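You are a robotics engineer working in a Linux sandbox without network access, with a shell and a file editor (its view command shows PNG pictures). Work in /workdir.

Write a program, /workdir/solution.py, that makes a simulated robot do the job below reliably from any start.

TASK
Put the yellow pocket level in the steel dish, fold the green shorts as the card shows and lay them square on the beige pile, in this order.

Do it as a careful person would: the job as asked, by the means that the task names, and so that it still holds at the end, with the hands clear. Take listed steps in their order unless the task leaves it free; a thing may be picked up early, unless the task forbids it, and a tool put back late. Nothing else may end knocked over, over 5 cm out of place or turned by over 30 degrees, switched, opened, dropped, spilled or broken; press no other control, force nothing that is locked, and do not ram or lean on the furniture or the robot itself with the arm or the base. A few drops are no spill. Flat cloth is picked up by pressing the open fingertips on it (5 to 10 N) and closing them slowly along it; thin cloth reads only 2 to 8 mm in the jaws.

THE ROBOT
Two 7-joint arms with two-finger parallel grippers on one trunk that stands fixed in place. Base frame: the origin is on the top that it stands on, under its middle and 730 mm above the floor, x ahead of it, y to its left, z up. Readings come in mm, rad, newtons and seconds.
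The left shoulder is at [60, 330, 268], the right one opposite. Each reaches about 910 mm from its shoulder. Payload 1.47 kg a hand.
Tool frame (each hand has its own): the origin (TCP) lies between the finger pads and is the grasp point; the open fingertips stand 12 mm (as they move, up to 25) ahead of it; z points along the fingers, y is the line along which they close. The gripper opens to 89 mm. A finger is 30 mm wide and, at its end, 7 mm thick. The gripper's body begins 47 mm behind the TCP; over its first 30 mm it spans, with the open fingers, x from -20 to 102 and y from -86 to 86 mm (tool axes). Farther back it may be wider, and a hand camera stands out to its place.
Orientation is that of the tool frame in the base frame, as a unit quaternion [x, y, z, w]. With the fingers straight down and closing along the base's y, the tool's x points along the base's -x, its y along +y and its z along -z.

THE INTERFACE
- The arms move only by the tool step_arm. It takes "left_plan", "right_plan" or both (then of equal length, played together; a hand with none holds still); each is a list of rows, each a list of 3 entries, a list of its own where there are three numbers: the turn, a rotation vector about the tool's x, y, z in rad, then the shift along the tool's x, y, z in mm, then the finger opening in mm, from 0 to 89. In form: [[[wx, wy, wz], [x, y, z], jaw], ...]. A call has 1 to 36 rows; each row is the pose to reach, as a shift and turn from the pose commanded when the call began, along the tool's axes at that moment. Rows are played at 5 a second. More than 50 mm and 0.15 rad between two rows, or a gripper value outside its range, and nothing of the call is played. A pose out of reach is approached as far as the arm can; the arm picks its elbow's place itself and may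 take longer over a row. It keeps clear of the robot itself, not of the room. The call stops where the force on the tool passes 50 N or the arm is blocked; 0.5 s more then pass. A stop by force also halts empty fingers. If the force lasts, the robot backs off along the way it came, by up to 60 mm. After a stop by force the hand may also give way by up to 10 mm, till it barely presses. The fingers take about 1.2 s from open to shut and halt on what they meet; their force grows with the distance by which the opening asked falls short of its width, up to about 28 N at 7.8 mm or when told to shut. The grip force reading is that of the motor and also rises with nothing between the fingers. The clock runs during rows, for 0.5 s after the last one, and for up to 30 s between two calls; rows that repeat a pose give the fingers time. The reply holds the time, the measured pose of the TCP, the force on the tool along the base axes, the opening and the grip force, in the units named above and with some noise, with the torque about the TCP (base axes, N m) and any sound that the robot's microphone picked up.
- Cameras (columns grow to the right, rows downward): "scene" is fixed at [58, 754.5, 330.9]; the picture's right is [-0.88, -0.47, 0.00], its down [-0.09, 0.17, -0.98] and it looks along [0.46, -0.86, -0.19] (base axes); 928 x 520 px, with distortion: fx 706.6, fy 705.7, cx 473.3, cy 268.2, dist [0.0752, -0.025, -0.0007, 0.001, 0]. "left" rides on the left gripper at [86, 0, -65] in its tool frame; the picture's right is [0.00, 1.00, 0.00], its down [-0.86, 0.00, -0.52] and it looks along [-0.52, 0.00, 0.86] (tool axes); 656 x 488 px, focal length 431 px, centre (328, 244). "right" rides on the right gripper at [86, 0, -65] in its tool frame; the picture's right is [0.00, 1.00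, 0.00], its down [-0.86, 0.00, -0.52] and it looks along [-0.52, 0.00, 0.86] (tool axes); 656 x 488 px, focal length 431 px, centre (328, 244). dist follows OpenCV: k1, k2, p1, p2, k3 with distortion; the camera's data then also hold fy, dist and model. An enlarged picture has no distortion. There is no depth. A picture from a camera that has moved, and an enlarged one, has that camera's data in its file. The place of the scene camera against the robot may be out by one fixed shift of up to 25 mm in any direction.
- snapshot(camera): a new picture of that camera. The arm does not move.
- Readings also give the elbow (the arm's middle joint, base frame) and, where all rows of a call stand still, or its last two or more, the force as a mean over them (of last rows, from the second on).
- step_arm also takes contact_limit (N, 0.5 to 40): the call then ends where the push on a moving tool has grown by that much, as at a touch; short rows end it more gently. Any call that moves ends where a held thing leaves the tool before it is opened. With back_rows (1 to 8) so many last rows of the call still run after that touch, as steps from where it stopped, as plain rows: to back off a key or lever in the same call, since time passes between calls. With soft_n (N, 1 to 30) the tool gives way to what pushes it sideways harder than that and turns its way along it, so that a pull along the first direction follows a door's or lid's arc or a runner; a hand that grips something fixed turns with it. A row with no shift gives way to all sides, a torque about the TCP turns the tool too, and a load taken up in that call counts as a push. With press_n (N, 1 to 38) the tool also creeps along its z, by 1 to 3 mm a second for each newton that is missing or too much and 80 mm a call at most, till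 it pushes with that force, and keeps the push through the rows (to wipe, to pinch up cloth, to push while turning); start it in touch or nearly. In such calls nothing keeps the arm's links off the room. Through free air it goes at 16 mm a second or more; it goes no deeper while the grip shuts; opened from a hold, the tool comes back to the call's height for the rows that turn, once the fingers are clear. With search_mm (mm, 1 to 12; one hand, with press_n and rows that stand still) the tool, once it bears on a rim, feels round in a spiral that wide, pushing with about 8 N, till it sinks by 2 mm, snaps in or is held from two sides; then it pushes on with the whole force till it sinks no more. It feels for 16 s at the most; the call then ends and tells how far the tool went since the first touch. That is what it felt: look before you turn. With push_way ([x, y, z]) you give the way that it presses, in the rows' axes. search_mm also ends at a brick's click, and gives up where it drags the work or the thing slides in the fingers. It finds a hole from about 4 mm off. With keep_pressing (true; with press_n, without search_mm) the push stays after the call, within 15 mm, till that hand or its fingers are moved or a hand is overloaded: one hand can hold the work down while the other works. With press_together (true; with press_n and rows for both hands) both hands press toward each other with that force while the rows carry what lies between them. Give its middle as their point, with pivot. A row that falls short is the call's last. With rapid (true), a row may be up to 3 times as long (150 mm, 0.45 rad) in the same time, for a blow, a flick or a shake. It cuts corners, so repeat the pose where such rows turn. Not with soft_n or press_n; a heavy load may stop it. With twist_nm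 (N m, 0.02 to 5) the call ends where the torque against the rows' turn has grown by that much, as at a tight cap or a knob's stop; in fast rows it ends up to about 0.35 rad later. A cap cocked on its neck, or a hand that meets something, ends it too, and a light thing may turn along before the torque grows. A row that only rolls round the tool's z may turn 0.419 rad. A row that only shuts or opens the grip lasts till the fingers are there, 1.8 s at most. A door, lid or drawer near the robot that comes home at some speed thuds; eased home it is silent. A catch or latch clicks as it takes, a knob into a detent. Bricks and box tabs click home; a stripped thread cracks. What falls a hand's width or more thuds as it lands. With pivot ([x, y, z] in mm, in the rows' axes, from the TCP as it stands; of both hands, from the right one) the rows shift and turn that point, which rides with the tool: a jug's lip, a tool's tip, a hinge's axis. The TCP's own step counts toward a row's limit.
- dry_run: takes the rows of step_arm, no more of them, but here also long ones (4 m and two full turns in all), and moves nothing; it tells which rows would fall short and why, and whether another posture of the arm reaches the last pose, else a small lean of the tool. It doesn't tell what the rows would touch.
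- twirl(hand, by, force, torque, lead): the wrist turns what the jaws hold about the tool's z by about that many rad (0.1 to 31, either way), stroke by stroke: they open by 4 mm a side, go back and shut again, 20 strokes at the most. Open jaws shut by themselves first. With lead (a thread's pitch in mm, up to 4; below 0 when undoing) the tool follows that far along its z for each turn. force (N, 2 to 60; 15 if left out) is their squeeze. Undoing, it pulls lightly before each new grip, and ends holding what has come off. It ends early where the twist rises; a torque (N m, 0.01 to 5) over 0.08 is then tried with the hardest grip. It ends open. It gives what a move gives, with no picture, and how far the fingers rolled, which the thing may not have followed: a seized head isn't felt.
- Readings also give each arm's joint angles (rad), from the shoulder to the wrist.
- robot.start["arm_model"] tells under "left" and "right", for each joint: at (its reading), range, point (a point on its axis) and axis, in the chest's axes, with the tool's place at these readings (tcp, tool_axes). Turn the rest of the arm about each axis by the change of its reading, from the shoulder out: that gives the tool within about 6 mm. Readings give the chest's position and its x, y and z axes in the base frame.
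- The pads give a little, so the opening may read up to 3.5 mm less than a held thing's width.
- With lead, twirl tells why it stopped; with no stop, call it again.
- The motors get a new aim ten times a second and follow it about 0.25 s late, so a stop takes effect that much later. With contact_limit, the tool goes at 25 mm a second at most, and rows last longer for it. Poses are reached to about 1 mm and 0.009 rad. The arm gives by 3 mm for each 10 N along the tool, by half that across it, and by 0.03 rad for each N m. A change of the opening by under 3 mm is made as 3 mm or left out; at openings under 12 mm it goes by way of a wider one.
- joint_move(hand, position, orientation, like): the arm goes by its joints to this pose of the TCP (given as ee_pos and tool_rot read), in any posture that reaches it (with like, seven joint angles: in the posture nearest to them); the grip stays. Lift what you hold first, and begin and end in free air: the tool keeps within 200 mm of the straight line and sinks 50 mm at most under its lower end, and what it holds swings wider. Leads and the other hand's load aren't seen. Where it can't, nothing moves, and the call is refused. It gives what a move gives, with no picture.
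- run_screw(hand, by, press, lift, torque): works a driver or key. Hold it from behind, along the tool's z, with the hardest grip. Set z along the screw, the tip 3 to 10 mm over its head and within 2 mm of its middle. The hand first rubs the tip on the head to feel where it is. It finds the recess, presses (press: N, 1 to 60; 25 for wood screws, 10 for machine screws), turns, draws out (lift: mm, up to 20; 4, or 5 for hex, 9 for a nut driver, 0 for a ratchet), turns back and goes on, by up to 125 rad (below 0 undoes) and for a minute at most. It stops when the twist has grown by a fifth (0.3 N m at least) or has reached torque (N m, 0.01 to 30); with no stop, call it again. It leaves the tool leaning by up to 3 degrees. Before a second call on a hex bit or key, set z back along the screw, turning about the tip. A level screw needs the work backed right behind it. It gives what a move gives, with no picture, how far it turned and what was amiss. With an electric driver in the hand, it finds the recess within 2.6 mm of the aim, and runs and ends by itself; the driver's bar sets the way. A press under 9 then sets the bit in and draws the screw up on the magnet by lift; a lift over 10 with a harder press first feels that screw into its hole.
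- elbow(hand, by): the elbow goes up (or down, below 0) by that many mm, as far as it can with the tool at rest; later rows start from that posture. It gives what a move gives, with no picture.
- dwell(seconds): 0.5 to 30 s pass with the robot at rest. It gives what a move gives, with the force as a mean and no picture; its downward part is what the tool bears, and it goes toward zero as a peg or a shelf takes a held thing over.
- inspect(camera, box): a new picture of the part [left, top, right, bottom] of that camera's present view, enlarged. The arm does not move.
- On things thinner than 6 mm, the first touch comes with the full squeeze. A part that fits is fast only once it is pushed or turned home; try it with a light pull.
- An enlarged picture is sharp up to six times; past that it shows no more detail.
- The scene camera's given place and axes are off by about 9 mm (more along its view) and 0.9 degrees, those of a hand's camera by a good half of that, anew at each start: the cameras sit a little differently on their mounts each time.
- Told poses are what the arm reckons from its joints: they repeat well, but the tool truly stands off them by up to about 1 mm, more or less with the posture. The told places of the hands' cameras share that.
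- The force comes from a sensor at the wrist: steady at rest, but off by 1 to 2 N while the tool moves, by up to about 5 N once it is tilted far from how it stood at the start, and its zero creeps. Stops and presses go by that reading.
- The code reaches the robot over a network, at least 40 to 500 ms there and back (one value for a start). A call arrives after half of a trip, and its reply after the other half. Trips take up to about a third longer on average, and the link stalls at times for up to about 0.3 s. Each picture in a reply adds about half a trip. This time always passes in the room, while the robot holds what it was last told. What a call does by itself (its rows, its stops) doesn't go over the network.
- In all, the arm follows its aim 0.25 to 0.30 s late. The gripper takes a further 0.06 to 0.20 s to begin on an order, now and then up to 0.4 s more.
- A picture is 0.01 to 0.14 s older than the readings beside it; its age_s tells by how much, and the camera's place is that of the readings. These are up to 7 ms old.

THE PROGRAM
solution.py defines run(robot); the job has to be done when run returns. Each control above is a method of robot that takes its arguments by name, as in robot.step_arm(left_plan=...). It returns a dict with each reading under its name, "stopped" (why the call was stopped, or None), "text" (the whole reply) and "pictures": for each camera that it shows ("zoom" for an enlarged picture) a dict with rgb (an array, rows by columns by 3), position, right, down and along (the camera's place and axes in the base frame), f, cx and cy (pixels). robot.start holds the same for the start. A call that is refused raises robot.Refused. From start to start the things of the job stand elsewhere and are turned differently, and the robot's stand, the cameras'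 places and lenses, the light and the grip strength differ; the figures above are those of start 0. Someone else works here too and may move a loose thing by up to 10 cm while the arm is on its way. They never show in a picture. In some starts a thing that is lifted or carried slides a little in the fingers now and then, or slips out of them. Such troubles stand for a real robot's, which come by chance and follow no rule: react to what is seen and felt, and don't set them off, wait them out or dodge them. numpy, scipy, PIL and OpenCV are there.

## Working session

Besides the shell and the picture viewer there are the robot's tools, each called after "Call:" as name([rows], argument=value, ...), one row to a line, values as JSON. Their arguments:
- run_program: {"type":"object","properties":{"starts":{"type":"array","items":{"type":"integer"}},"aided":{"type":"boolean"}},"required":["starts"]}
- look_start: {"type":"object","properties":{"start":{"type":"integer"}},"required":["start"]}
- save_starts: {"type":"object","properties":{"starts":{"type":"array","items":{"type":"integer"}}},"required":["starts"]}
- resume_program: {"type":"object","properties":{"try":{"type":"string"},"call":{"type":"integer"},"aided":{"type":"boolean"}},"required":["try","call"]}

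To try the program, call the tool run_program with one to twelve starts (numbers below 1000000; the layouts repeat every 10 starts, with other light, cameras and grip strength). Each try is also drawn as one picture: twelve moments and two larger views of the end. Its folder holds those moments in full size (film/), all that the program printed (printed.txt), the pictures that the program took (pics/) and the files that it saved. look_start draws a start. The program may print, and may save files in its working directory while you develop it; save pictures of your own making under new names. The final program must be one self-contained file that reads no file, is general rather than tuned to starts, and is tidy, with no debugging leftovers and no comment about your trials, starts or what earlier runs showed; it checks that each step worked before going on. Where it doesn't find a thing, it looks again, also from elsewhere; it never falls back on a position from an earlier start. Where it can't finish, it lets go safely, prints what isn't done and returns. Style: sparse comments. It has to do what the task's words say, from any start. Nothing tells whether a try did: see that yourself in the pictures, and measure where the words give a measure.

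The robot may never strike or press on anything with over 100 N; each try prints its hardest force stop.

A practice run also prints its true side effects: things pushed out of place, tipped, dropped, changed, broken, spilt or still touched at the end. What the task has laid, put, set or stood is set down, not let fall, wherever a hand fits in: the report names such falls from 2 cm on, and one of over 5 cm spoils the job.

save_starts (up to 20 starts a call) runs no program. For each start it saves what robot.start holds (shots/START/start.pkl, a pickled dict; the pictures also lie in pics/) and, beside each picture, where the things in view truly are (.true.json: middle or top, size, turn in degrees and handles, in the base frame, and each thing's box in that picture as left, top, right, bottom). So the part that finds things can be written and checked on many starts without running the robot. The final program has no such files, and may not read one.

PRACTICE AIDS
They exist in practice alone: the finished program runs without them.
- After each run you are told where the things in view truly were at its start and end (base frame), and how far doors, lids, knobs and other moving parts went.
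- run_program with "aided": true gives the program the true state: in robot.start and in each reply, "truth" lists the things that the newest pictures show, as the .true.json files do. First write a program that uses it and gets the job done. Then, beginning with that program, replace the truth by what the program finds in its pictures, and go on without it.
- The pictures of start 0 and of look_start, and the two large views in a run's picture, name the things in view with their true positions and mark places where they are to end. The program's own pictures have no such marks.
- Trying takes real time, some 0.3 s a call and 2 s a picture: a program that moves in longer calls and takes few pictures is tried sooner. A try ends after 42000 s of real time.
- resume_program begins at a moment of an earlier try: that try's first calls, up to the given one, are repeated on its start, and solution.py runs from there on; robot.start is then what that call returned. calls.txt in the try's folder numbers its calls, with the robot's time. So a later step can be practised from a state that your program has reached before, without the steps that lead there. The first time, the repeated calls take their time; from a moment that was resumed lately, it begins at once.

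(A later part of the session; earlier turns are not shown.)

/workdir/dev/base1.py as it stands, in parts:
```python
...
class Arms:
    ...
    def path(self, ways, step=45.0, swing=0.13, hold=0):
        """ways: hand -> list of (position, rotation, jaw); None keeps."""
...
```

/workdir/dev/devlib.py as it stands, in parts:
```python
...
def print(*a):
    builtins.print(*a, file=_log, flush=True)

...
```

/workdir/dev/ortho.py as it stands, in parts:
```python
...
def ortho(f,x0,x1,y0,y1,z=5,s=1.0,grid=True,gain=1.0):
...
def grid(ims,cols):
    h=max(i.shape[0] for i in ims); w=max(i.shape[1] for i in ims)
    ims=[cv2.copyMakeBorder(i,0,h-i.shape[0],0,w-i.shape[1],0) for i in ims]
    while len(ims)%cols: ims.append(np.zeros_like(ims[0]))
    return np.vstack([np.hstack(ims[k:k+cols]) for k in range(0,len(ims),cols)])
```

```bash
cd /workdir/dev; cat e5.py; cat variants.py; cat mont.py; cat ortho.py
```

```text
def mark(view, pts, name):
    im = view.rgb[:, :, ::-1].copy()
    for p in pts:
        cv2.circle(im, tuple(int(x) for x in view.pixel(at(p, 5))), 3, (0, 0, 255), -1)
    cv2.imwrite(name + ".png", im)


def run(robot):
    A = Arms(robot)
    k = variant(robot)
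    high, shake, lay, fold = [
        (0, 0, 1, 2), (1, 1, 1, 1), (0, 2, 1, 3), (1, 0, 2, 2), (0, 1, 2, 1), (1, 2, 2, 2),
        (0, 0, 3, 2), (1, 1, 3, 3), (0, 2, 3, 2), (1, 0, 4, 2), (0, 1, 4, 1), (1, 2, 4, 2)][k]
    print("variant", k, high, shake, lay, fold)
    A.jump("left", [300, 400, 400], tool(0))
    for _ in range(3):
        level_aided(A, A.last.get("truth") or robot.start["truth"])
        A.look("right")
        lv = thing(A.truth, "level")
        if not lv or lv["centre"][1] < -220: break
        A.last["truth"] = A.truth
    A.jump("right", [300, -400, 400], tool(0))
    g = thing(robot.start["truth"], "green")
    c = np.array(g["centre"])
    v = top_look(A, "left", c[:2] + [30, 0], 450); g = tr(A)
    T1, d1, n1 = corner_near(outline(v), np.array(g["own_corners"][2][:2]), np.array(g["neck"][:2]))
    robot.inspect(camera="left", box=[164, 60, 492, 304])
    g1 = T1 + 22 * d1 + 12 * n1
    mark(v, [T1, g1], "m1")
    A.jump("left", [300, 400, 400], tool(0))
    R1 = tool(angle(d1))
    A.jump("right", at(g1, 150), R1); A.look("right")
    pinch(A, {"right": (g1, R1)}, jaw=55, rows=5)
    z = 690 if high else 450
    A.go({"right": [(at(g1, 100), R1), ([360, 150, z], tool(0, 55 if high else 0))]}, step=48, swing=0.145); A.show("up")
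    A.go({"right": [([360, 200, z - 120], tool(0, 25 if high else 0)), ([360, 0, 170], tool(0)), ([360, -130, 50], tool(0))]}, step=48, swing=0.145); A.show("laid")
    v = top_look(A, "left", np.array([370, 130])); g = tr(A)
    robot.inspect(camera="left", box=[164, 60, 492, 304])
    T2, d2, n2 = corner_near(outline(v), np.array(g["own_corners"][3][:2]), A.pos("right")[:2])
    g2 = T2 + 22 * d2 + 12 * n2
    mark(v, [T2, g2], "m2")
    R2 = tool(angle(-d2))
    if not A.jump("left", at(g2, 150), R2): return
    A.look("left")
    pinch(A, {"left": (g2, R2)}, jaw=55, rows=5)
    print("d0", np.linalg.norm(A.pos("left") - A.pos("right")))
    yc = 60 if lay < 3 else 20

    def both(x, z, roll=0):
        return {"left": (at([x, yc + w / 2], z), tool(90, 0, -roll)), "right": (at([x, yc - w / 2], z), tool(90, 0, -roll))}

    def two(seq, **kw):
        return A.go({h: [s[h] for s in seq] for h in HANDS}, **kw)

    w = 255
    two([{h: (A.pos(h) + [0, 0, 80],) for h in HANDS}, both(330, 540)], step=48, swing=0.145, hold=1); A.show("up2")
    for _ in range(4):
        t = (A.force("right")[1] - A.force("left")[1]) / 2
        if t > 2 or w > 330: break
        w += 20 if t < 1 else 8
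        two([both(330, 540)]); A.show("w %d" % w)
    if shake == 1:
        two([both(330, 440), both(330, 540), both(330, 440), both(330, 540)], step=140, swing=0.4, rapid=True, hold=1); A.show("shook")
    if shake == 2:
        two([both(250, 540), both(390, 540), both(250, 540), both(390, 540), both(330, 540)], step=145, swing=0.4, rapid=True, hold=1); A.show("shook")
    A.look("scene"); A.look("left"); tr(A)
    if lay == 1:
        two([both(170, 520, -35), both(170, 430, -35), both(520, 90, -35), both(600, 35, -35)], step=48, swing=0.145)
    if lay == 2:
        two([both(450, 520, -35)], step=48, swing=0.145)
        two([both(310, 500, -35), both(200, 440, -35), both(230, 300, -35), both(330, 200, -35), both(450, 120, -35)], step=149, swing=0.4, rapid=True)
        two([both(600, 35, -35)], step=48)
    if lay == 3:
        two([both(620, 500, 35), both(620, 430, 30), both(260, 90, 0), both(180, 30, 0)], step=48, swing=0.145)
    if lay == 4:
        two([both(330, 520, 20)], step=48, swing=0.145)
        two([both(470, 500, 20), both(590, 440, 20), both(560, 300, 20), both(460, 200, 10), both(340, 120, 0)], step=149, swing=0.4, rapid=True)
        two([both(180, 30, 0)], step=48)
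    A.show("laid2")
    WL, WR = A.pos("left")[:2], A.pos("right")[:2]
    A.go({h: [(None, None, 40), (None, None, 40), (None, None, 40), (A.pos(h) + [20, 0, 130], tool(90), 60), (A.pos(h) + [20, 0, 230], None, 89)] for h in HANDS}, step=48); A.show("free")
    A.jump("right", [300, -400, 400], tool(0))
    A.jump("left", *A.aim(np.array([330, yc, 680.]), [330, yc, 0], (1, 0, 0)))
    v = A.look("left"); g = tr(A); A.show()
    for box in ([130, 20, 330, 200], [330, 20, 530, 200], [130, 190, 330, 370], [330, 190, 530, 370]):
        robot.inspect(camera="left", box=box)
    P = outline(v)
    o = (WL + WR) / 2; lat = unit(WL - WR); dn = np.array([-1.0, 0]) if lay < 3 else np.array([1.0, 0])
    U, V = (P - o) @ dn, (P - o) @ lat
    waist = P[np.argmin(np.where(U < 150, np.abs(V), 999))]
    crotch = P[np.argmin(np.where((U > 150) & (np.abs(V) < 90), U, 999))]
    vc = (crotch - o) @ lat
    inner = [P[np.argmax(np.where(s * (V - vc) > 0, U - 0.8 * s * V, -999))] for s in (1, -1)]
    outer = [P[np.argmax(U + 0.8 * s * V)] for s in (1, -1)]
    wc = [P[np.argmax(-1.6 * U + s * V)] for s in (1, -1)]
    mark(v, [waist, crotch] + inner + outer + wc, "m3")
    print("feat", waist, crotch, inner, outer, wc)
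    if fold in (2, 3):
        a = waist + dn * 18
        b = (inner[0] + inner[1]) / 2 - dn * 22 if fold == 2 else crotch - dn * 20
        far, nearp = (a, b) if lay < 3 else (b, a)
        grips = {"right": (far, tool(0)), "left": (nearp, tool(0) if fold == 2 else tool(180))}
        if fold == 3: grips = {"left": (far, tool(0)), "right": (nearp, tool(180))}
        for h in ("left", "right"):
            if not A.jump(h, at(grips[h][0], 160), grips[h][1]): return
        pinch(A, grips, jaw=85 if fold == 2 else 60, rows=6)
        def line(y, z, roll=0):
            return {h: (at([grips[h][0][0], y], z), turn("x", roll) @ grips[h][1]) for h in HANDS}
        two([{h: (A.pos(h) + [0, 0, 150],) for h in HANDS}, line(yc + 100, 340)], step=48, hold=1); A.show("up3")
        A.look("scene")
        two([line(yc + 170, 270), line(yc, 100, 15), line(yc - 130, 32, 30)], step=48); A.show("laid3")
    else:
        a = wc[1] + dn * 22 + lat * 14
        b = outer[1] - dn * 30 + lat * 14
        ta = wc[0] + dn * 22 - lat * 14
        tb = outer[0] - dn * 30 - lat * 14
        src = {"right": a, "left": b} if lay < 3 else {"right": b, "left": a}
        dst = {"right": ta, "left": tb} if lay < 3 else {"right": tb, "left": ta}
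        grips = {h: (src[h], tool(0)) for h in HANDS}
        for h in ("left", "right"):
            if not A.jump(h, at(grips[h][0], 160), grips[h][1]): return
        pinch(A, grips, jaw=55, rows=5)
        seq = []
        for t in np.linspace(0, 1, 9)[1:]:
            seq.append({h: (at(src[h] + (dst[h] - src[h]) * (1 - np.cos(t * np.pi)) / 2, 32 + 0.36 * np.linalg.norm(dst[h] - src[h]) * np.sin(t * np.pi)), tool(0)) for h in HANDS})
        two(seq, step=48); A.show("laid3")
    A.go({h: [(None, None, 40), (None, None, 40), (None, None, 40), (A.pos(h) + [0, 0, 130], None, 60), (A.pos(h) + [0, 0, 230], None, 89)] for h in HANDS}, step=48); A.show("free")
    A.jump("right", [300, -400, 400], tool(0))
    A.jump("left", *A.aim(np.array([330, yc, 680.]), [330, yc, 0], (1, 0, 0)))
    v = A.look("left"); g = tr(A); A.show()
VARIANT = {(366.7, -138.5, 328.6): 0, (373.2, -119.3, 308.5): 1, (369.6, -129.0, 351.6): 2, (424.3, -184.7, 308.6): 3, (373.1, -118.9, 361.2): 4, (379.3, -97.3, 331.0): 5, (369.0, -130.2, 304.6): 6, (362.2, -149.5, 343.1): 7, (428.8, -173.7, 256.4): 8, (431.4, -166.7, 281.4): 9, (373.7, -118.9, 358.3): 10, (426.4, -180.1, 278.6): 11}
def variant(robot):
    p = np.array(robot.start['right_ee_pos'])
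    return VARIANT[min(VARIANT, key=lambda k: np.linalg.norm(p - k))]
import sys,cv2,numpy as np,os
def mont(files,out,cols=3,w=656):
    ims=[]
    for f in files:
        i=cv2.imread(f)
        i=cv2.resize(i,(w,int(i.shape[0]*w/i.shape[1])),interpolation=cv2.INTER_AREA)
        p=f.split('/')
        cv2.putText(i,(p[-3] if len(p)>2 else '')+' '+p[-1][:-4],(4,14),0,0.45,(0,0,255),1)
        ims.append(i)
    h=max(i.shape[0] for i in ims)
    ims=[cv2.copyMakeBorder(i,0,h-i.shape[0],0,0,0) for i in ims]
    while len(ims)%cols: ims.append(np.zeros_like(ims[0]))
    cv2.imwrite(out,np.vstack([np.hstack(ims[k:k+cols]) for k in range(0,len(ims),cols)]))
if __name__=='__main__':
    mont(sys.argv[3:],'/workdir/tmp/a.png',int(sys.argv[1]),int(sys.argv[2]))
import sys,json,cv2,numpy as np
def load(f):
    j=json.load(open(f[:-4]+'.json')); j['rgb']=cv2.imread(f)[:,:,::-1].copy(); return j
def ortho(f,x0,x1,y0,y1,z=5,s=1.0,grid=True,gain=1.0):
    j=load(f); R=np.array([j['right'],j['down'],j['along']]); 
    X,Y=np.meshgrid(np.arange(x1,x0,-1/s),np.arange(y1,y0,-1/s),indexing='ij')
    q=(np.stack([X,Y,np.full_like(X,z)],-1)-j['position'])@R.T
    u=q[...,0]/q[...,2]*j['f']+j['cx']-.5; v=q[...,1]/q[...,2]*j['f']+j['cy']-.5
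    im=cv2.remap(j['rgb'][:,:,::-1].copy(),u.astype('f4'),v.astype('f4'),cv2.INTER_CUBIC)
    im=np.clip(im*gain,0,255).astype('u1')
    if grid:
        for x in range(int(np.ceil(x0/50)*50),int(x1),50):
            for y in range(int(np.ceil(y0/50)*50),int(y1),50):
                p=(int((y1-y)*s),int((x1-x)*s)); cv2.circle(im,p,1,(0,0,255),-1)
            if x%100==0: cv2.putText(im,str(x),(0,int((x1-x)*s)),0,0.4,(0,0,255),1)
        for y in range(int(np.ceil(y0/100)*100),int(y1),100): cv2.putText(im,str(y),(int((y1-y)*s)-10,10),0,0.4,(0,0,255),1)
    p=f.split('/'); cv2.putText(im,p[-3]+' '+p[-1][:-4],(4,im.shape[0]-5),0,0.45,(255,0,0),1)
    return im
def grid(ims,cols):
    h=max(i.shape[0] for i in ims); w=max(i.shape[1] for i in ims)
    ims=[cv2.copyMakeBorder(i,0,h-i.shape[0],0,w-i.shape[1],0) for i in ims]
    while len(ims)%cols: ims.append(np.zeros_like(ims[0]))
    return np.vstack([np.hstack(ims[k:k+cols]) for k in range(0,len(ims),cols)])
```

```bash
cd /workdir/runs; for s in 6 26 46 66 86 106; do echo == $s; ls 007_start$s/pics | grep png | tr '\n' ' '; echo; done; cat 007_start6/log.txt; ls 007_start6 007_start6/film
```

```text
== 6
000_left.png 000_right.png 000_scene.png 004_right.png 014_right.png 016_right.png 026_right.png 029_right.png 038_right.png 042_left.png 043_zoom.png 047_right.png 055_left.png 056_zoom.png 058_left.png 064_scene.png 065_left.png 072_left.png 073_zoom.png 074_zoom.png 075_zoom.png 076_zoom.png 084_scene.png 090_left.png 
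== 26
000_left.png 000_right.png 000_scene.png 004_right.png 014_right.png 016_right.png 026_right.png 030_left.png 031_zoom.png 035_right.png 043_left.png 044_zoom.png 047_left.png 054_scene.png 055_left.png 062_left.png 063_zoom.png 064_zoom.png 065_zoom.png 066_zoom.png 074_scene.png 081_left.png 
== 46
000_left.png 000_right.png 000_scene.png 004_right.png 014_right.png 017_left.png 018_zoom.png 022_right.png 030_left.png 031_zoom.png 033_left.png 042_scene.png 043_left.png 052_left.png 053_zoom.png 054_zoom.png 055_zoom.png 056_zoom.png 069_left.png 
== 66
000_left.png 000_right.png 000_scene.png 004_right.png 014_right.png 018_left.png 019_zoom.png 023_right.png 031_left.png 032_zoom.png 035_left.png 040_scene.png 041_left.png 048_left.png 049_zoom.png 050_zoom.png 051_zoom.png 052_zoom.png 061_scene.png 067_left.png 
== 86
000_left.png 000_right.png 000_scene.png 004_right.png 014_right.png 017_left.png 018_zoom.png 022_right.png 031_left.png 032_zoom.png 034_left.png 041_scene.png 042_left.png 049_left.png 050_zoom.png 051_zoom.png 052_zoom.png 053_zoom.png 061_scene.png 067_left.png 
== 106
000_left.png 000_right.png 000_scene.png 004_right.png 014_right.png 018_left.png 019_zoom.png 023_right.png 031_left.png 032_zoom.png 035_left.png 042_scene.png 043_left.png 052_left.png 053_zoom.png 054_zoom.png 055_zoom.png 056_zoom.png 069_left.png 
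variant 0 0 0 1 2
level t=10.8 real=24 | l [300, 400, 400] gap 88.8 F [0.3, -0.3, 0.1] | r [275, -66, 31] gap 18.1 F [0.0, 0.1, 0.0]
   stopped: stopped in row 4 (right hand): the held thing left the tool; the commanded pose is now the measured one
level placed t=18.8 real=47 | l [300, 400, 400] gap 88.8 F [0.4, -0.4, 0.1] | r [323, -267, 200] gap 59.6 F [-0.2, 0.3, -0.1]
level t=24.9 real=70 | l [300, 400, 400] gap 88.8 F [0.2, -0.4, 0.1] | r [284, -30, 31] gap 30.9 F [-0.2, 0.2, 0.1]
   stopped: stopped in row 4 (right hand): the held thing left the tool; the commanded pose is now the measured one
level placed t=33.5 real=126 | l [300, 400, 400] gap 88.8 F [0.1, -0.5, 0.0] | r [323, -267, 200] gap 60.1 F [-0.3, -0.2, -0.1]
level t=39.4 real=153 | l [300, 400, 400] gap 88.8 F [0.5, -0.6, 0.0] | r [345, -28, 31] gap 30.9 F [-0.1, 0.3, 0.1]
level placed t=47.7 real=193 | l [300, 400, 400] gap 88.8 F [0.3, -0.5, 0.1] | r [323, -267, 200] gap 60.1 F [0.2, 0.3, 0.3]
   T  c [302.0, 158.0, 26.0] own [[271.0, 183.0, 1.0], [240.0, 81.0, 1.0], [432.0, 109.0, 2.0], [342.0, 224.0, 1.0]] neck [396.0, 256.0, 1.0] top 97.0 open 0.24
low t=58.4 real=241 | l [300, 400, 399] gap 88.8 F [0.3, 0.0, 0.1] | r [434, 125, 28] gap 56.1 F [0.6, 0.1, 1.9]
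pinched t=62.6 real=361 | l [300, 400, 399] gap 88.8 F [0.2, -0.3, 0.2] | r [434, 126, 29] gap 8.4 F [-1.8, -0.5, 7.6]
up t=67.4 real=498 | l [300, 400, 399] gap 88.8 F [0.4, -0.3, 0.0] | r [358, 151, 445] gap 3.1 F [0.3, 0.6, -3.1]
laid t=71.5 real=635 | l [300, 400, 400] gap 88.8 F [0.4, -0.3, 0.0] | r [358, -129, 47] gap 3.1 F [0.0, 0.5, 0.1]
   T  c [352.0, 99.0, 24.0] own [[287.0, 185.0, 1.0], [288.0, 63.0, 1.0], [326.0, -121.0, 1.0], [462.0, 81.0, 2.0]] neck [342.0, 70.0, 30.0] top 81.0 open 0.29
low t=77.9 real=864 | l [474, 59, 28] gap 54.8 F [0.2, -0.1, 0.1] | r [358, -129, 47] gap 3.1 F [-0.1, 0.5, 0.3]
pinched t=82.6 real=1214 | l [475, 58, 28] gap 3.1 F [-1.4, 0.5, 7.7] | r [358, -129, 46] gap 3.1 F [0.4, 0.6, 0.0]
d0 221.41840483573176
up2 t=86.0 real=1422 | l [329, 186, 536] gap 2.7 F [0.4, -5.4, -1.2] | r [325, -63, 537] gap 3.1 F [0.1, 4.8, -1.2]
   T  c [320.0, 68.0, 286.0] own [[319.0, 239.0, 59.0], [284.0, -110.0, 55.0], [357.0, -81.0, 498.0], [348.0, 176.0, 502.0]] neck [416.0, 46.0, 379.0] top 532.0 open 0.19
   stopped: stopped in row 20 (left hand): the arm was blocked (hand on something outside); the commanded pose is now the measured one
laid2 t=91.7 real=1722 | l [513, 185, 94] gap 3.1 F [-0.3, -3.0, 0.5] | r [502, -63, 93] gap 3.1 F [-0.5, 1.4, -0.1]
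free t=95.2 real=1831 | l [534, 186, 324] gap 88.8 F [-0.3, -0.6, 0.3] | r [522, -64, 322] gap 88.8 F [-0.3, 0.4, -0.5]
   T  c [299.0, 76.0, 11.0] own [[112.0, 246.0, 2.0], [105.0, -71.0, 2.0], [508.0, -73.0, 2.0], [512.0, 204.0, 2.0]] neck [470.0, 53.0, 1.0] top 46.0 open 0.76
 t=99.7 real=1848 | l [289, 60, 581] gap 88.8 F [0.6, 0.4, 0.2] | r [300, -399, 400] gap 88.8 F [0.0, 0.2, 0.0]
feat [515.4  60.8] [100.6  74.8] [array([100.6,  74.8]), array([84.1, 69.9])] [array([ 96.3, 274. ]), array([ 120. , -141.8])] [array([526.5, 215.4]), array([517.7, -98.4])]
low t=108.8 real=1953 | l [114, 73, 22] gap 84.8 F [0.5, -0.5, 0.3] | r [498, 62, 22] gap 84.8 F [0.0, 0.2, 0.1]
pinched t=114.2 real=2105 | l [115, 71, 28] gap 7.1 F [-0.2, -0.6, 6.7] | r [499, 63, 27] gap 8.0 F [0.1, 0.0, 6.2]
   !! right hand : row 8 (row 8: the arm is stretched; short by 15.0 mm and 0.0 rad)
up3 t=116.7 real=2149 | l [115, 160, 337] gap 6.7 F [0.8, 0.0, -1.4] | r [496, 151, 322] gap 7.6 F [-0.8, 0.3, -0.9]
   !! right hand : row 1 (row 1: the arm is stretched; short by 25.0 mm and 0.0 rad)
laid3 t=118.0 real=2168 | l [115, 183, 315] gap 6.7 F [0.8, -0.5, -1.3] | r [496, 156, 318] gap 7.6 F [-0.8, 0.1, -1.3]
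   !! right hand : row 4 (row 4: the arm is stretched; short by 40.0 mm and 0.0 rad)
free t=120.8 real=2201 | l [114, 184, 358] gap 46.8 F [0.5, -0.3, 0.3] | r [495, 155, 321] gap 46.8 F [-0.3, 0.2, 0.1]
   T  c [289.0, 174.0, 20.0] own [[89.0, 225.0, 1.0], [66.0, 161.0, 2.0], [487.0, 144.0, 3.0], [508.0, 182.0, 2.0]] neck [380.0, 150.0, 1.0] top 72.0 open 0.31
 t=125.5 real=2259 | l [291, 60, 580] gap 46.8 F [0.7, 0.2, 0.1] | r [300, -399, 401] gap 46.8 F [0.1, 0.5, 0.1]
007_start6:
calls.txt
film
film.png
log.txt
m1.png
m2.png
m3.png
pics
printed.txt
solution.py

007_start6/film:
00_0s.png
01_12s.png
02_25s.png
03_36s.png
04_50s.png
05_63s.png
06_71s.png
07_86s.png
08_92s.png
09_106s.png
10_117s.png
11_126s.png
```

View /workdir/start0/pics/000_scene.png

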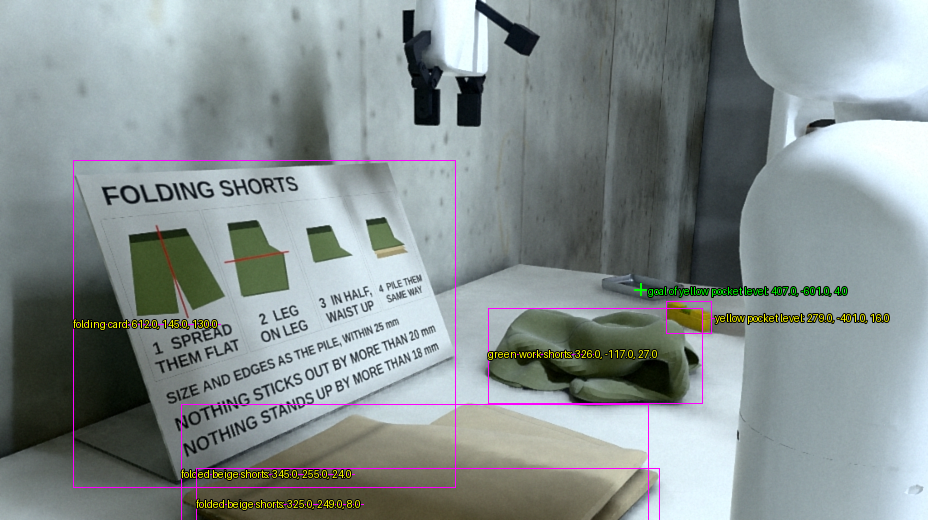

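```bash
cd /workdir/runs; python3 ../dev/mont.py 4 480 007_start6/pics/072_left.png 007_start6/pics/084_scene.png 007_start6/pics/090_left.png 007_start6/pics/064_scene.png 007_start26/pics/062_left.png 007_start26/pics/074_scene.png 007_start26/pics/081_left.png 007_start46/pics/052_left.png 007_start46/pics/069_left.png 007_start66/pics/048_left.png 007_start66/pics/061_scene.png 007_start66/pics/067_left.png 007_start86/pics/049_left.png 007_start86/pics/067_left.png 007_start106/pics/052_left.png 007_start106/pics/069_left.png
```

```text
(no output)
```

View /workdir/tmp/a.png

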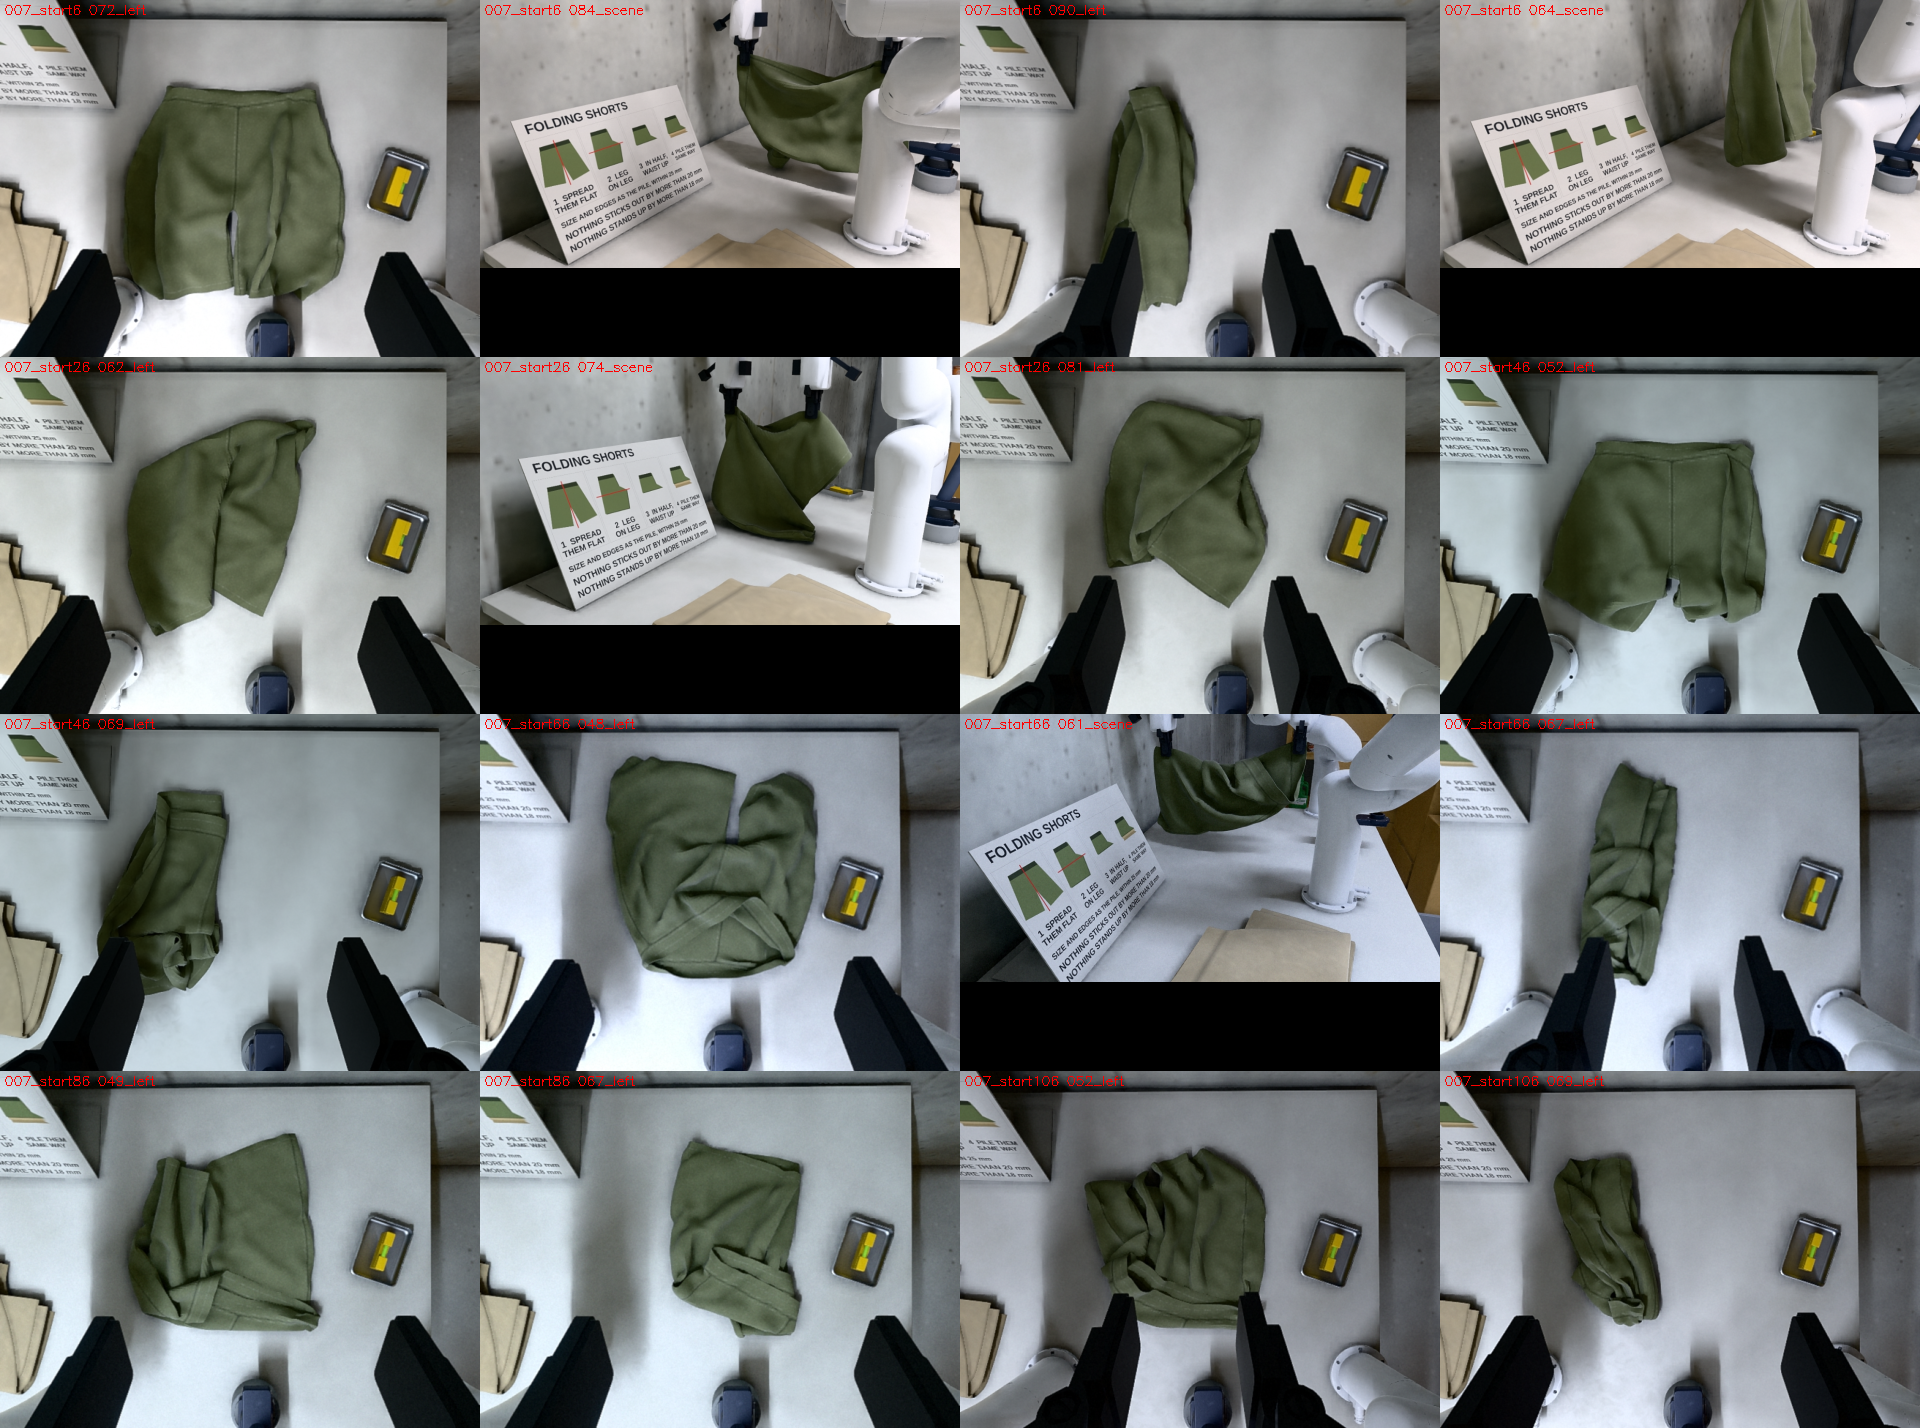

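```bash
cd /workdir; ls runs/002_start9/pics runs/003_start9/pics runs/004_start6/pics | tr '\n' ' '; ls tmp; cat shots/6/pics/*scene*.true.json | head -c 3000
```

```text
runs/002_start9/pics: 000_left.json 000_left.png 000_right.json 000_right.png 000_scene.json 000_scene.png 002_left.json 002_left.png 003_right.json 003_right.png 004_scene.json 004_scene.png 006_left.json 006_left.png 009_right.json 009_right.png 011_right.json 011_right.png  runs/003_start9/pics: 000_left.json 000_left.png 000_right.json 000_right.png 000_scene.json 000_scene.png 004_left.json 004_left.png 006_left.json 006_left.png 008_left.json 008_left.png 011_left.json 011_left.png 013_left.json 013_left.png 021_right.json 021_right.png 023_right.json 023_right.png 026_right.json 026_right.png 029_right.json 029_right.png  runs/004_start6/pics: 000_left.json 000_left.png 000_right.json 000_right.png 000_scene.json 000_scene.png 004_right.json 004_right.png 010_left.json 010_left.png 013_left.json 013_left.png 015_left.json 015_left.png a.png
c.png
m0.png
m1.png
{"time_s": 0.0, "things": [{"name": "yellow pocket level", "centre": [276.0, -66.0, 16.0], "size": [80.0, 18.0, 31.0], "yaw": -144.0, "tilt": 0, "foot_top_z": [0.0, 31.0], "box": [667, 281, 718, 301]}, {"name": "steel dish", "top": [323.0, -267.0, 4.0], "size": [94.0, 124.0], "yaw": -109.0}, {"name": "green work shorts", "centre": [302.0, 158.0, 27.0], "corners": [[458.0, 103.0, 4.0], [392.0, 280.0, 2.0], [174.0, 221.0, 65.0], [275.0, 16.0, 11.0]], "top_z": 97.0, "own_corners": [[271.0, 183.0, 1.0], [240.0, 81.0, 1.0], [432.0, 109.0, 2.0], [342.0, 224.0, 1.0]], "lies_open": 0.24, "neck": [396.0, 256.0, 1.0], "box": [520, 286, 708, 381]}, {"name": "steel dish", "centre": [323.0, -267.0, 10.0], "size": [100.0, 130.0, 20.0], "yaw": -109.0, "tilt":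 0, "foot_top_z": [0.0, 20.0], "box": [662, 240, 739, 275]}]}
```

```bash
cd /workdir/runs; python3 ../dev/mont.py 3 656 003_start9/pics/004_left.png 003_start9/pics/006_left.png 003_start9/pics/008_left.png 003_start9/pics/011_left.png 003_start9/pics/013_left.png 002_start9/pics/006_left.png
```

```text
(no output)
```

View /workdir/tmp/a.png

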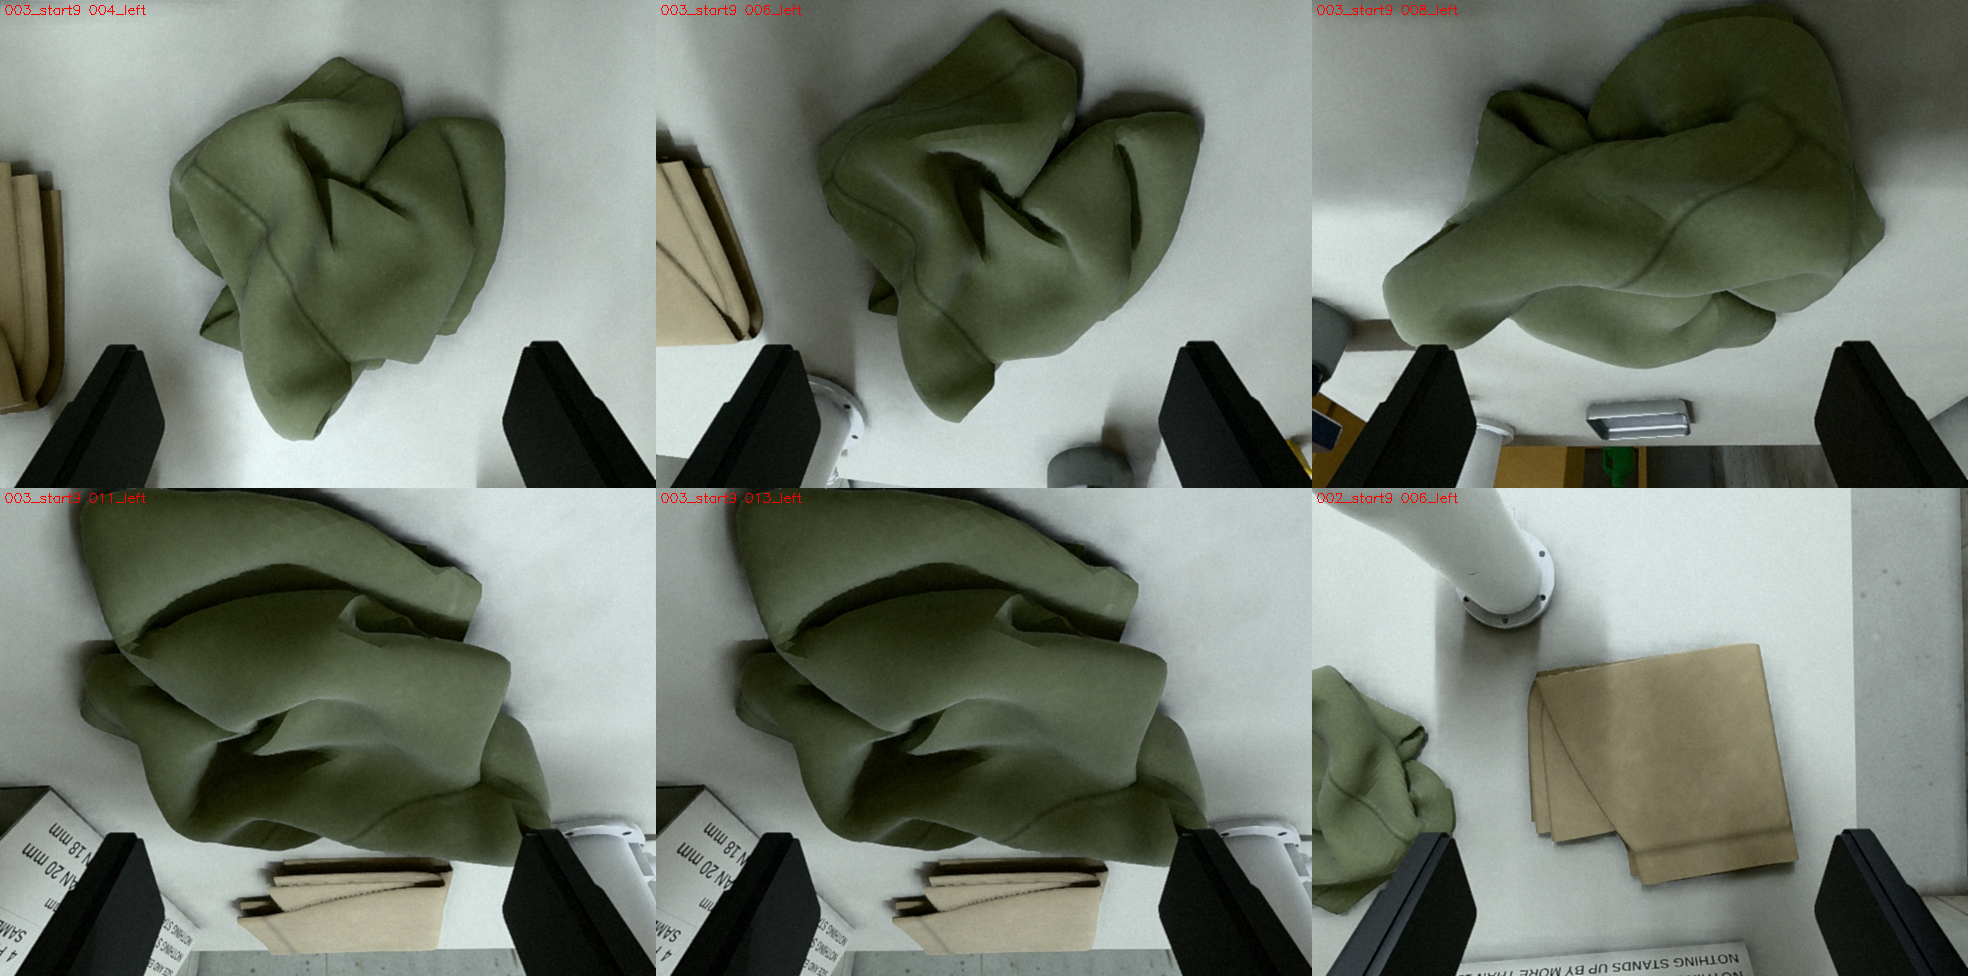

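```bash
cd /workdir; cat > tmp/card.py <<'E'
import cv2,numpy as np
im=cv2.imread('shots/0/pics/'+[f for f in __import__('os').listdir('shots/0/pics') if 'scene' in f and f.endswith('png')][0])
src=np.float32([[75,176],[386,163],[454,357],[184,486]])
H=cv2.getPerspectiveTransform(src,np.float32([[0,0],[1260,0],[1260,890],[0,890]]))
a=cv2.warpPerspective(im,H,(1260,890),flags=cv2.INTER_CUBIC)
import sys; sys.path.insert(0,'dev')
from ortho import *
b=ortho('runs/002_start9/pics/006_left.png',120,500,310,720,z=30,s=2.0)[:890]
cv2.imwrite('tmp/a.png',grid([a,b],2))
E
python3 tmp/card.py
```

```text
(no output)
```

View /workdir/tmp/a.png

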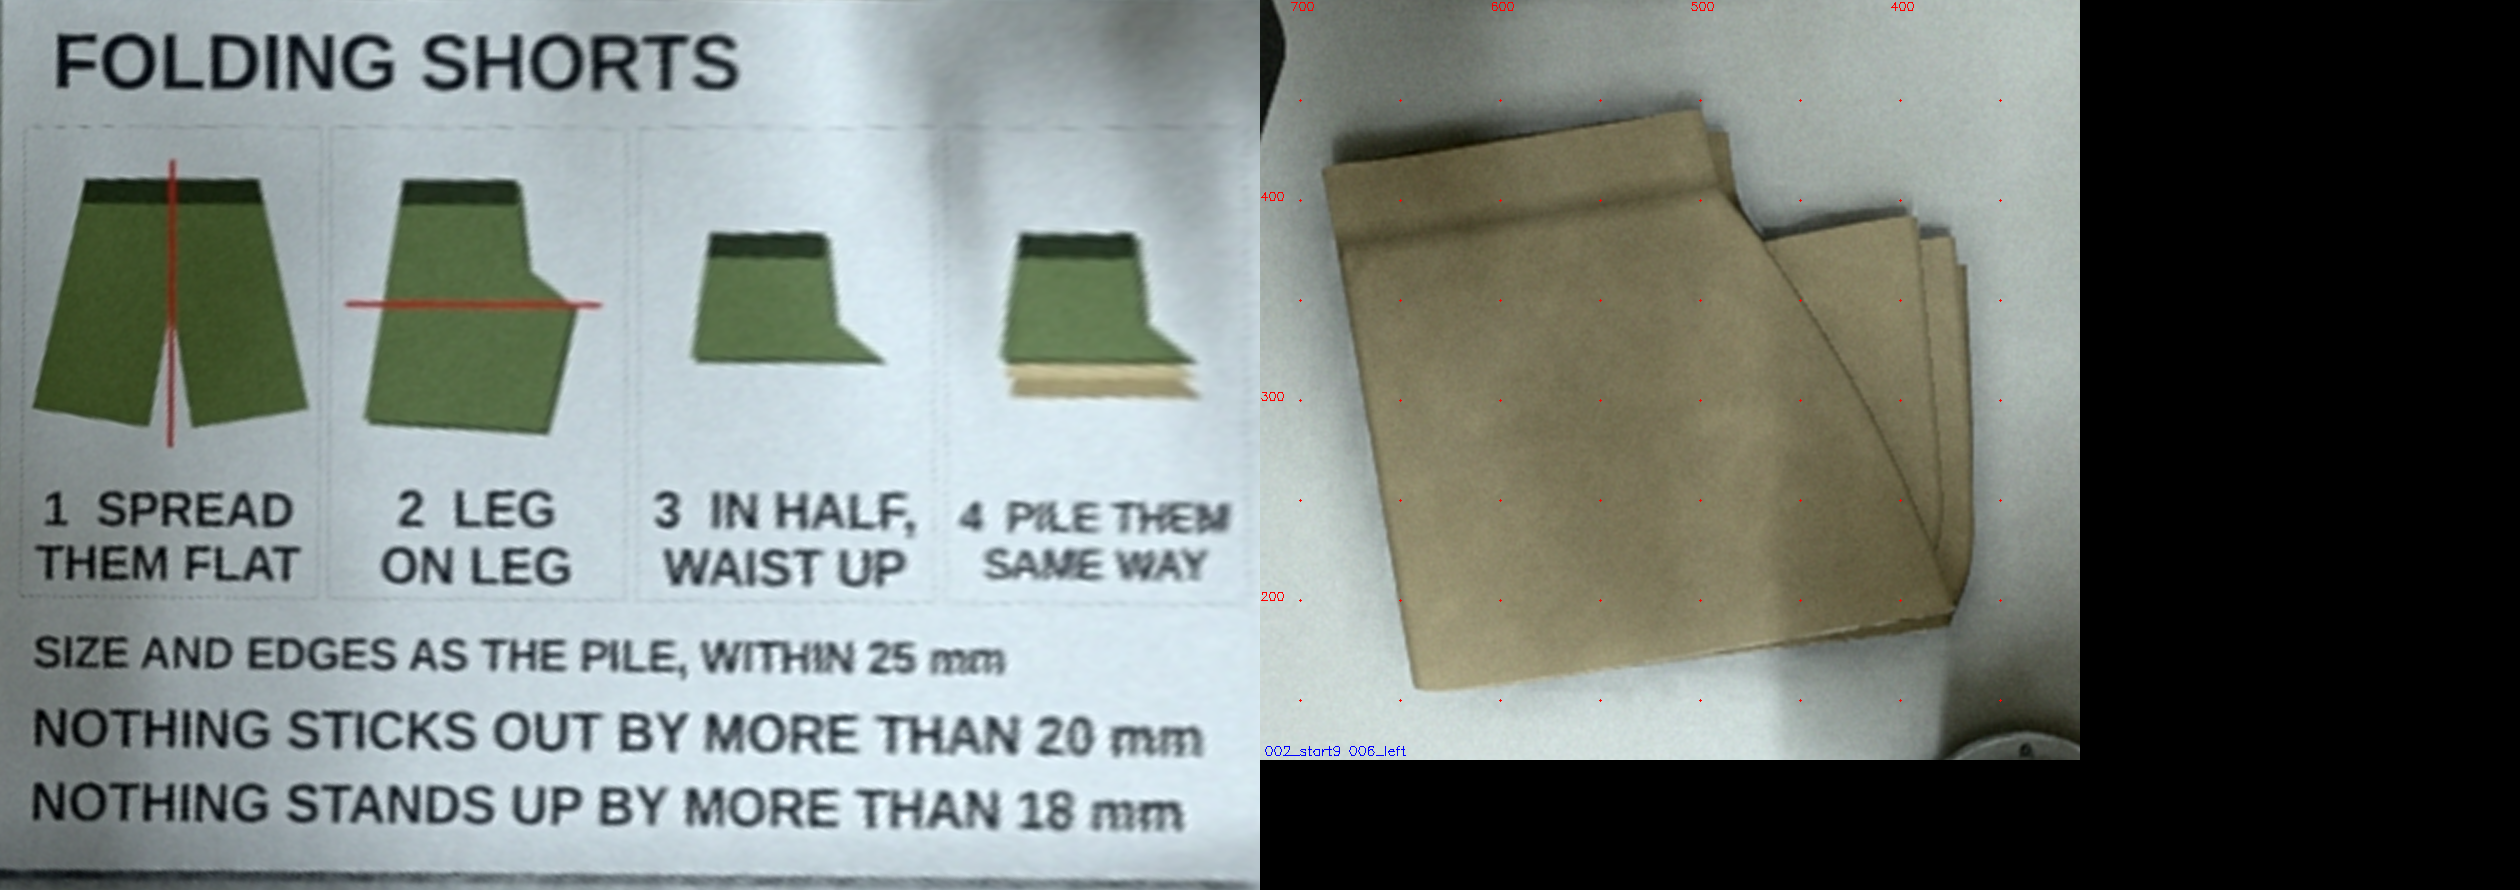

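```bash
cd /workdir; cp solution.py dev/last_e5_solution.py; cat runs/007_start6/calls.txt | cut -c1-110 | sed -n '1,6p;60,80p'; cat > solution.py <<'E'
import time
def run(robot):
    print("begin", time.time() % 10000)
    for _ in range(3):
        robot.dwell(seconds=2)
    print("end", time.time() % 10000)
E
```

```text
1 3.2 s joint_move
2 7.1 s joint_move
3 7.2 s snapshot
4 9.1 s step_arm
5 10.8 s step_arm
6 12.5 s step_arm
60 100.4 s inspect
61 100.6 s inspect
62 103.0 s joint_move
63 106.0 s joint_move
64 108.8 s step_arm
65 114.2 s step_arm
66 116.7 s step_arm
67 116.8 s snapshot
68 118.0 s step_arm
69 120.8 s step_arm
70 123.6 s joint_move
71 125.5 s joint_move
72 125.6 s snapshot
```

Call:
resume_program(try="007_start6", call=1)

```text
start 6: the program ran to its end; ended at 11 s after 3 calls; force stops 0; side effects: none; picture: runs/008_start6/film.png
truly, at the start (base frame, mm): yellow pocket level middle [276.0, -66.0, 16.0], turned -144.0 degrees; steel dish top [323.0, -267.0, 4.0], turned -109.0 degrees; green work shorts middle [302.0, 158.0, 27.0], its own corners (two of the hem, then the upper outer ends) [[271.0, 183.0, 1.0], [240.0, 81.0, 1.0], [432.0, 109.0, 2.0], [342.0, 224.0, 1.0]], the middle of its top edge [396.0, 256.0, 1.0], 24% lying open; steel dish middle [323.0, -267.0, 10.0], turned -109.0 degrees
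truly, at the end (base frame, mm): yellow pocket level middle [276.0, -66.0, 16.0], turned -144.0 degrees; steel dish top [323.0, -267.0, 4.0], turned -109.0 degrees; green work shorts middle [302.0, 158.0, 27.0], its own corners (two of the hem, then the upper outer ends) [[271.0, 183.0, 1.0], [240.0, 81.0, 1.0], [432.0, 109.0, 2.0], [342.0, 224.0, 1.0]], the middle of its top edge [396.0, 256.0, 1.0], 24% lying open; steel dish middle [323.0, -267.0, 10.0], turned -109.0 degrees; folding card middle [570.0, 542.0, 130.0], turned -92.0 degrees; folded beige shorts middle [182.0, 597.0, 24.0], turned -98.0 degrees
begin 3300.0962512493134
end 3319.354656934738
```

Call:
resume_program(try="007_start16", call=1)

```text
start 16: the program ran to its end; ended at 12 s after 3 calls; force stops 0; side effects: none; picture: runs/009_start16/film.png
truly, at the start (base frame, mm): yellow pocket level middle [276.0, -66.0, 16.0], turned -144.0 degrees; steel dish top [323.0, -267.0, 4.0], turned -109.0 degrees; green work shorts middle [302.0, 158.0, 27.0], its own corners (two of the hem, then the upper outer ends) [[271.0, 183.0, 1.0], [240.0, 81.0, 1.0], [432.0, 109.0, 2.0], [342.0, 224.0, 1.0]], the middle of its top edge [396.0, 256.0, 1.0], 24% lying open; steel dish middle [323.0, -267.0, 10.0], turned -109.0 degrees; folding card middle [570.0, 542.0, 130.0], turned -92.0 degrees
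truly, at the end (base frame, mm): yellow pocket level middle [276.0, -66.0, 16.0], turned -144.0 degrees; steel dish top [323.0, -267.0, 4.0], turned -109.0 degrees; green work shorts middle [302.0, 158.0, 27.0], its own corners (two of the hem, then the upper outer ends) [[271.0, 183.0, 1.0], [240.0, 81.0, 1.0], [432.0, 109.0, 2.0], [342.0, 224.0, 1.0]], the middle of its top edge [396.0, 256.0, 1.0], 24% lying open; steel dish middle [323.0, -267.0, 10.0], turned -109.0 degrees; folding card middle [570.0, 542.0, 130.0], turned -92.0 degrees; folded beige shorts middle [182.0, 597.0, 24.0], turned -98.0 degrees
begin 3368.927609205246
end 3384.258727312088
```

```bash
cd /workdir; cat > tmp/o.py <<'E'
import sys; sys.path.insert(0,'dev')
from ortho import *
ims=[]
for f in ['073','074','075','076']:
    ims.append(ortho('runs/007_start6/pics/%s_zoom.png'%f,50,560,-190,330,z=8,s=2.0,grid=False,gain=1.7))
m=np.zeros_like(ims[0])
for i in ims:
    k=(i.sum(-1)>0); m[k]=i[k]
h=cv2.imread('runs/007_start6/pics/064_scene.png')[:330,560:928]
h=cv2.resize(np.clip(h*1.6,0,255).astype('u1'),None,fx=2.5,fy=2.5)
cv2.imwrite('tmp/a.png',grid([m,h],2))
E
python3 tmp/o.py
```

```text
(no output)
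```

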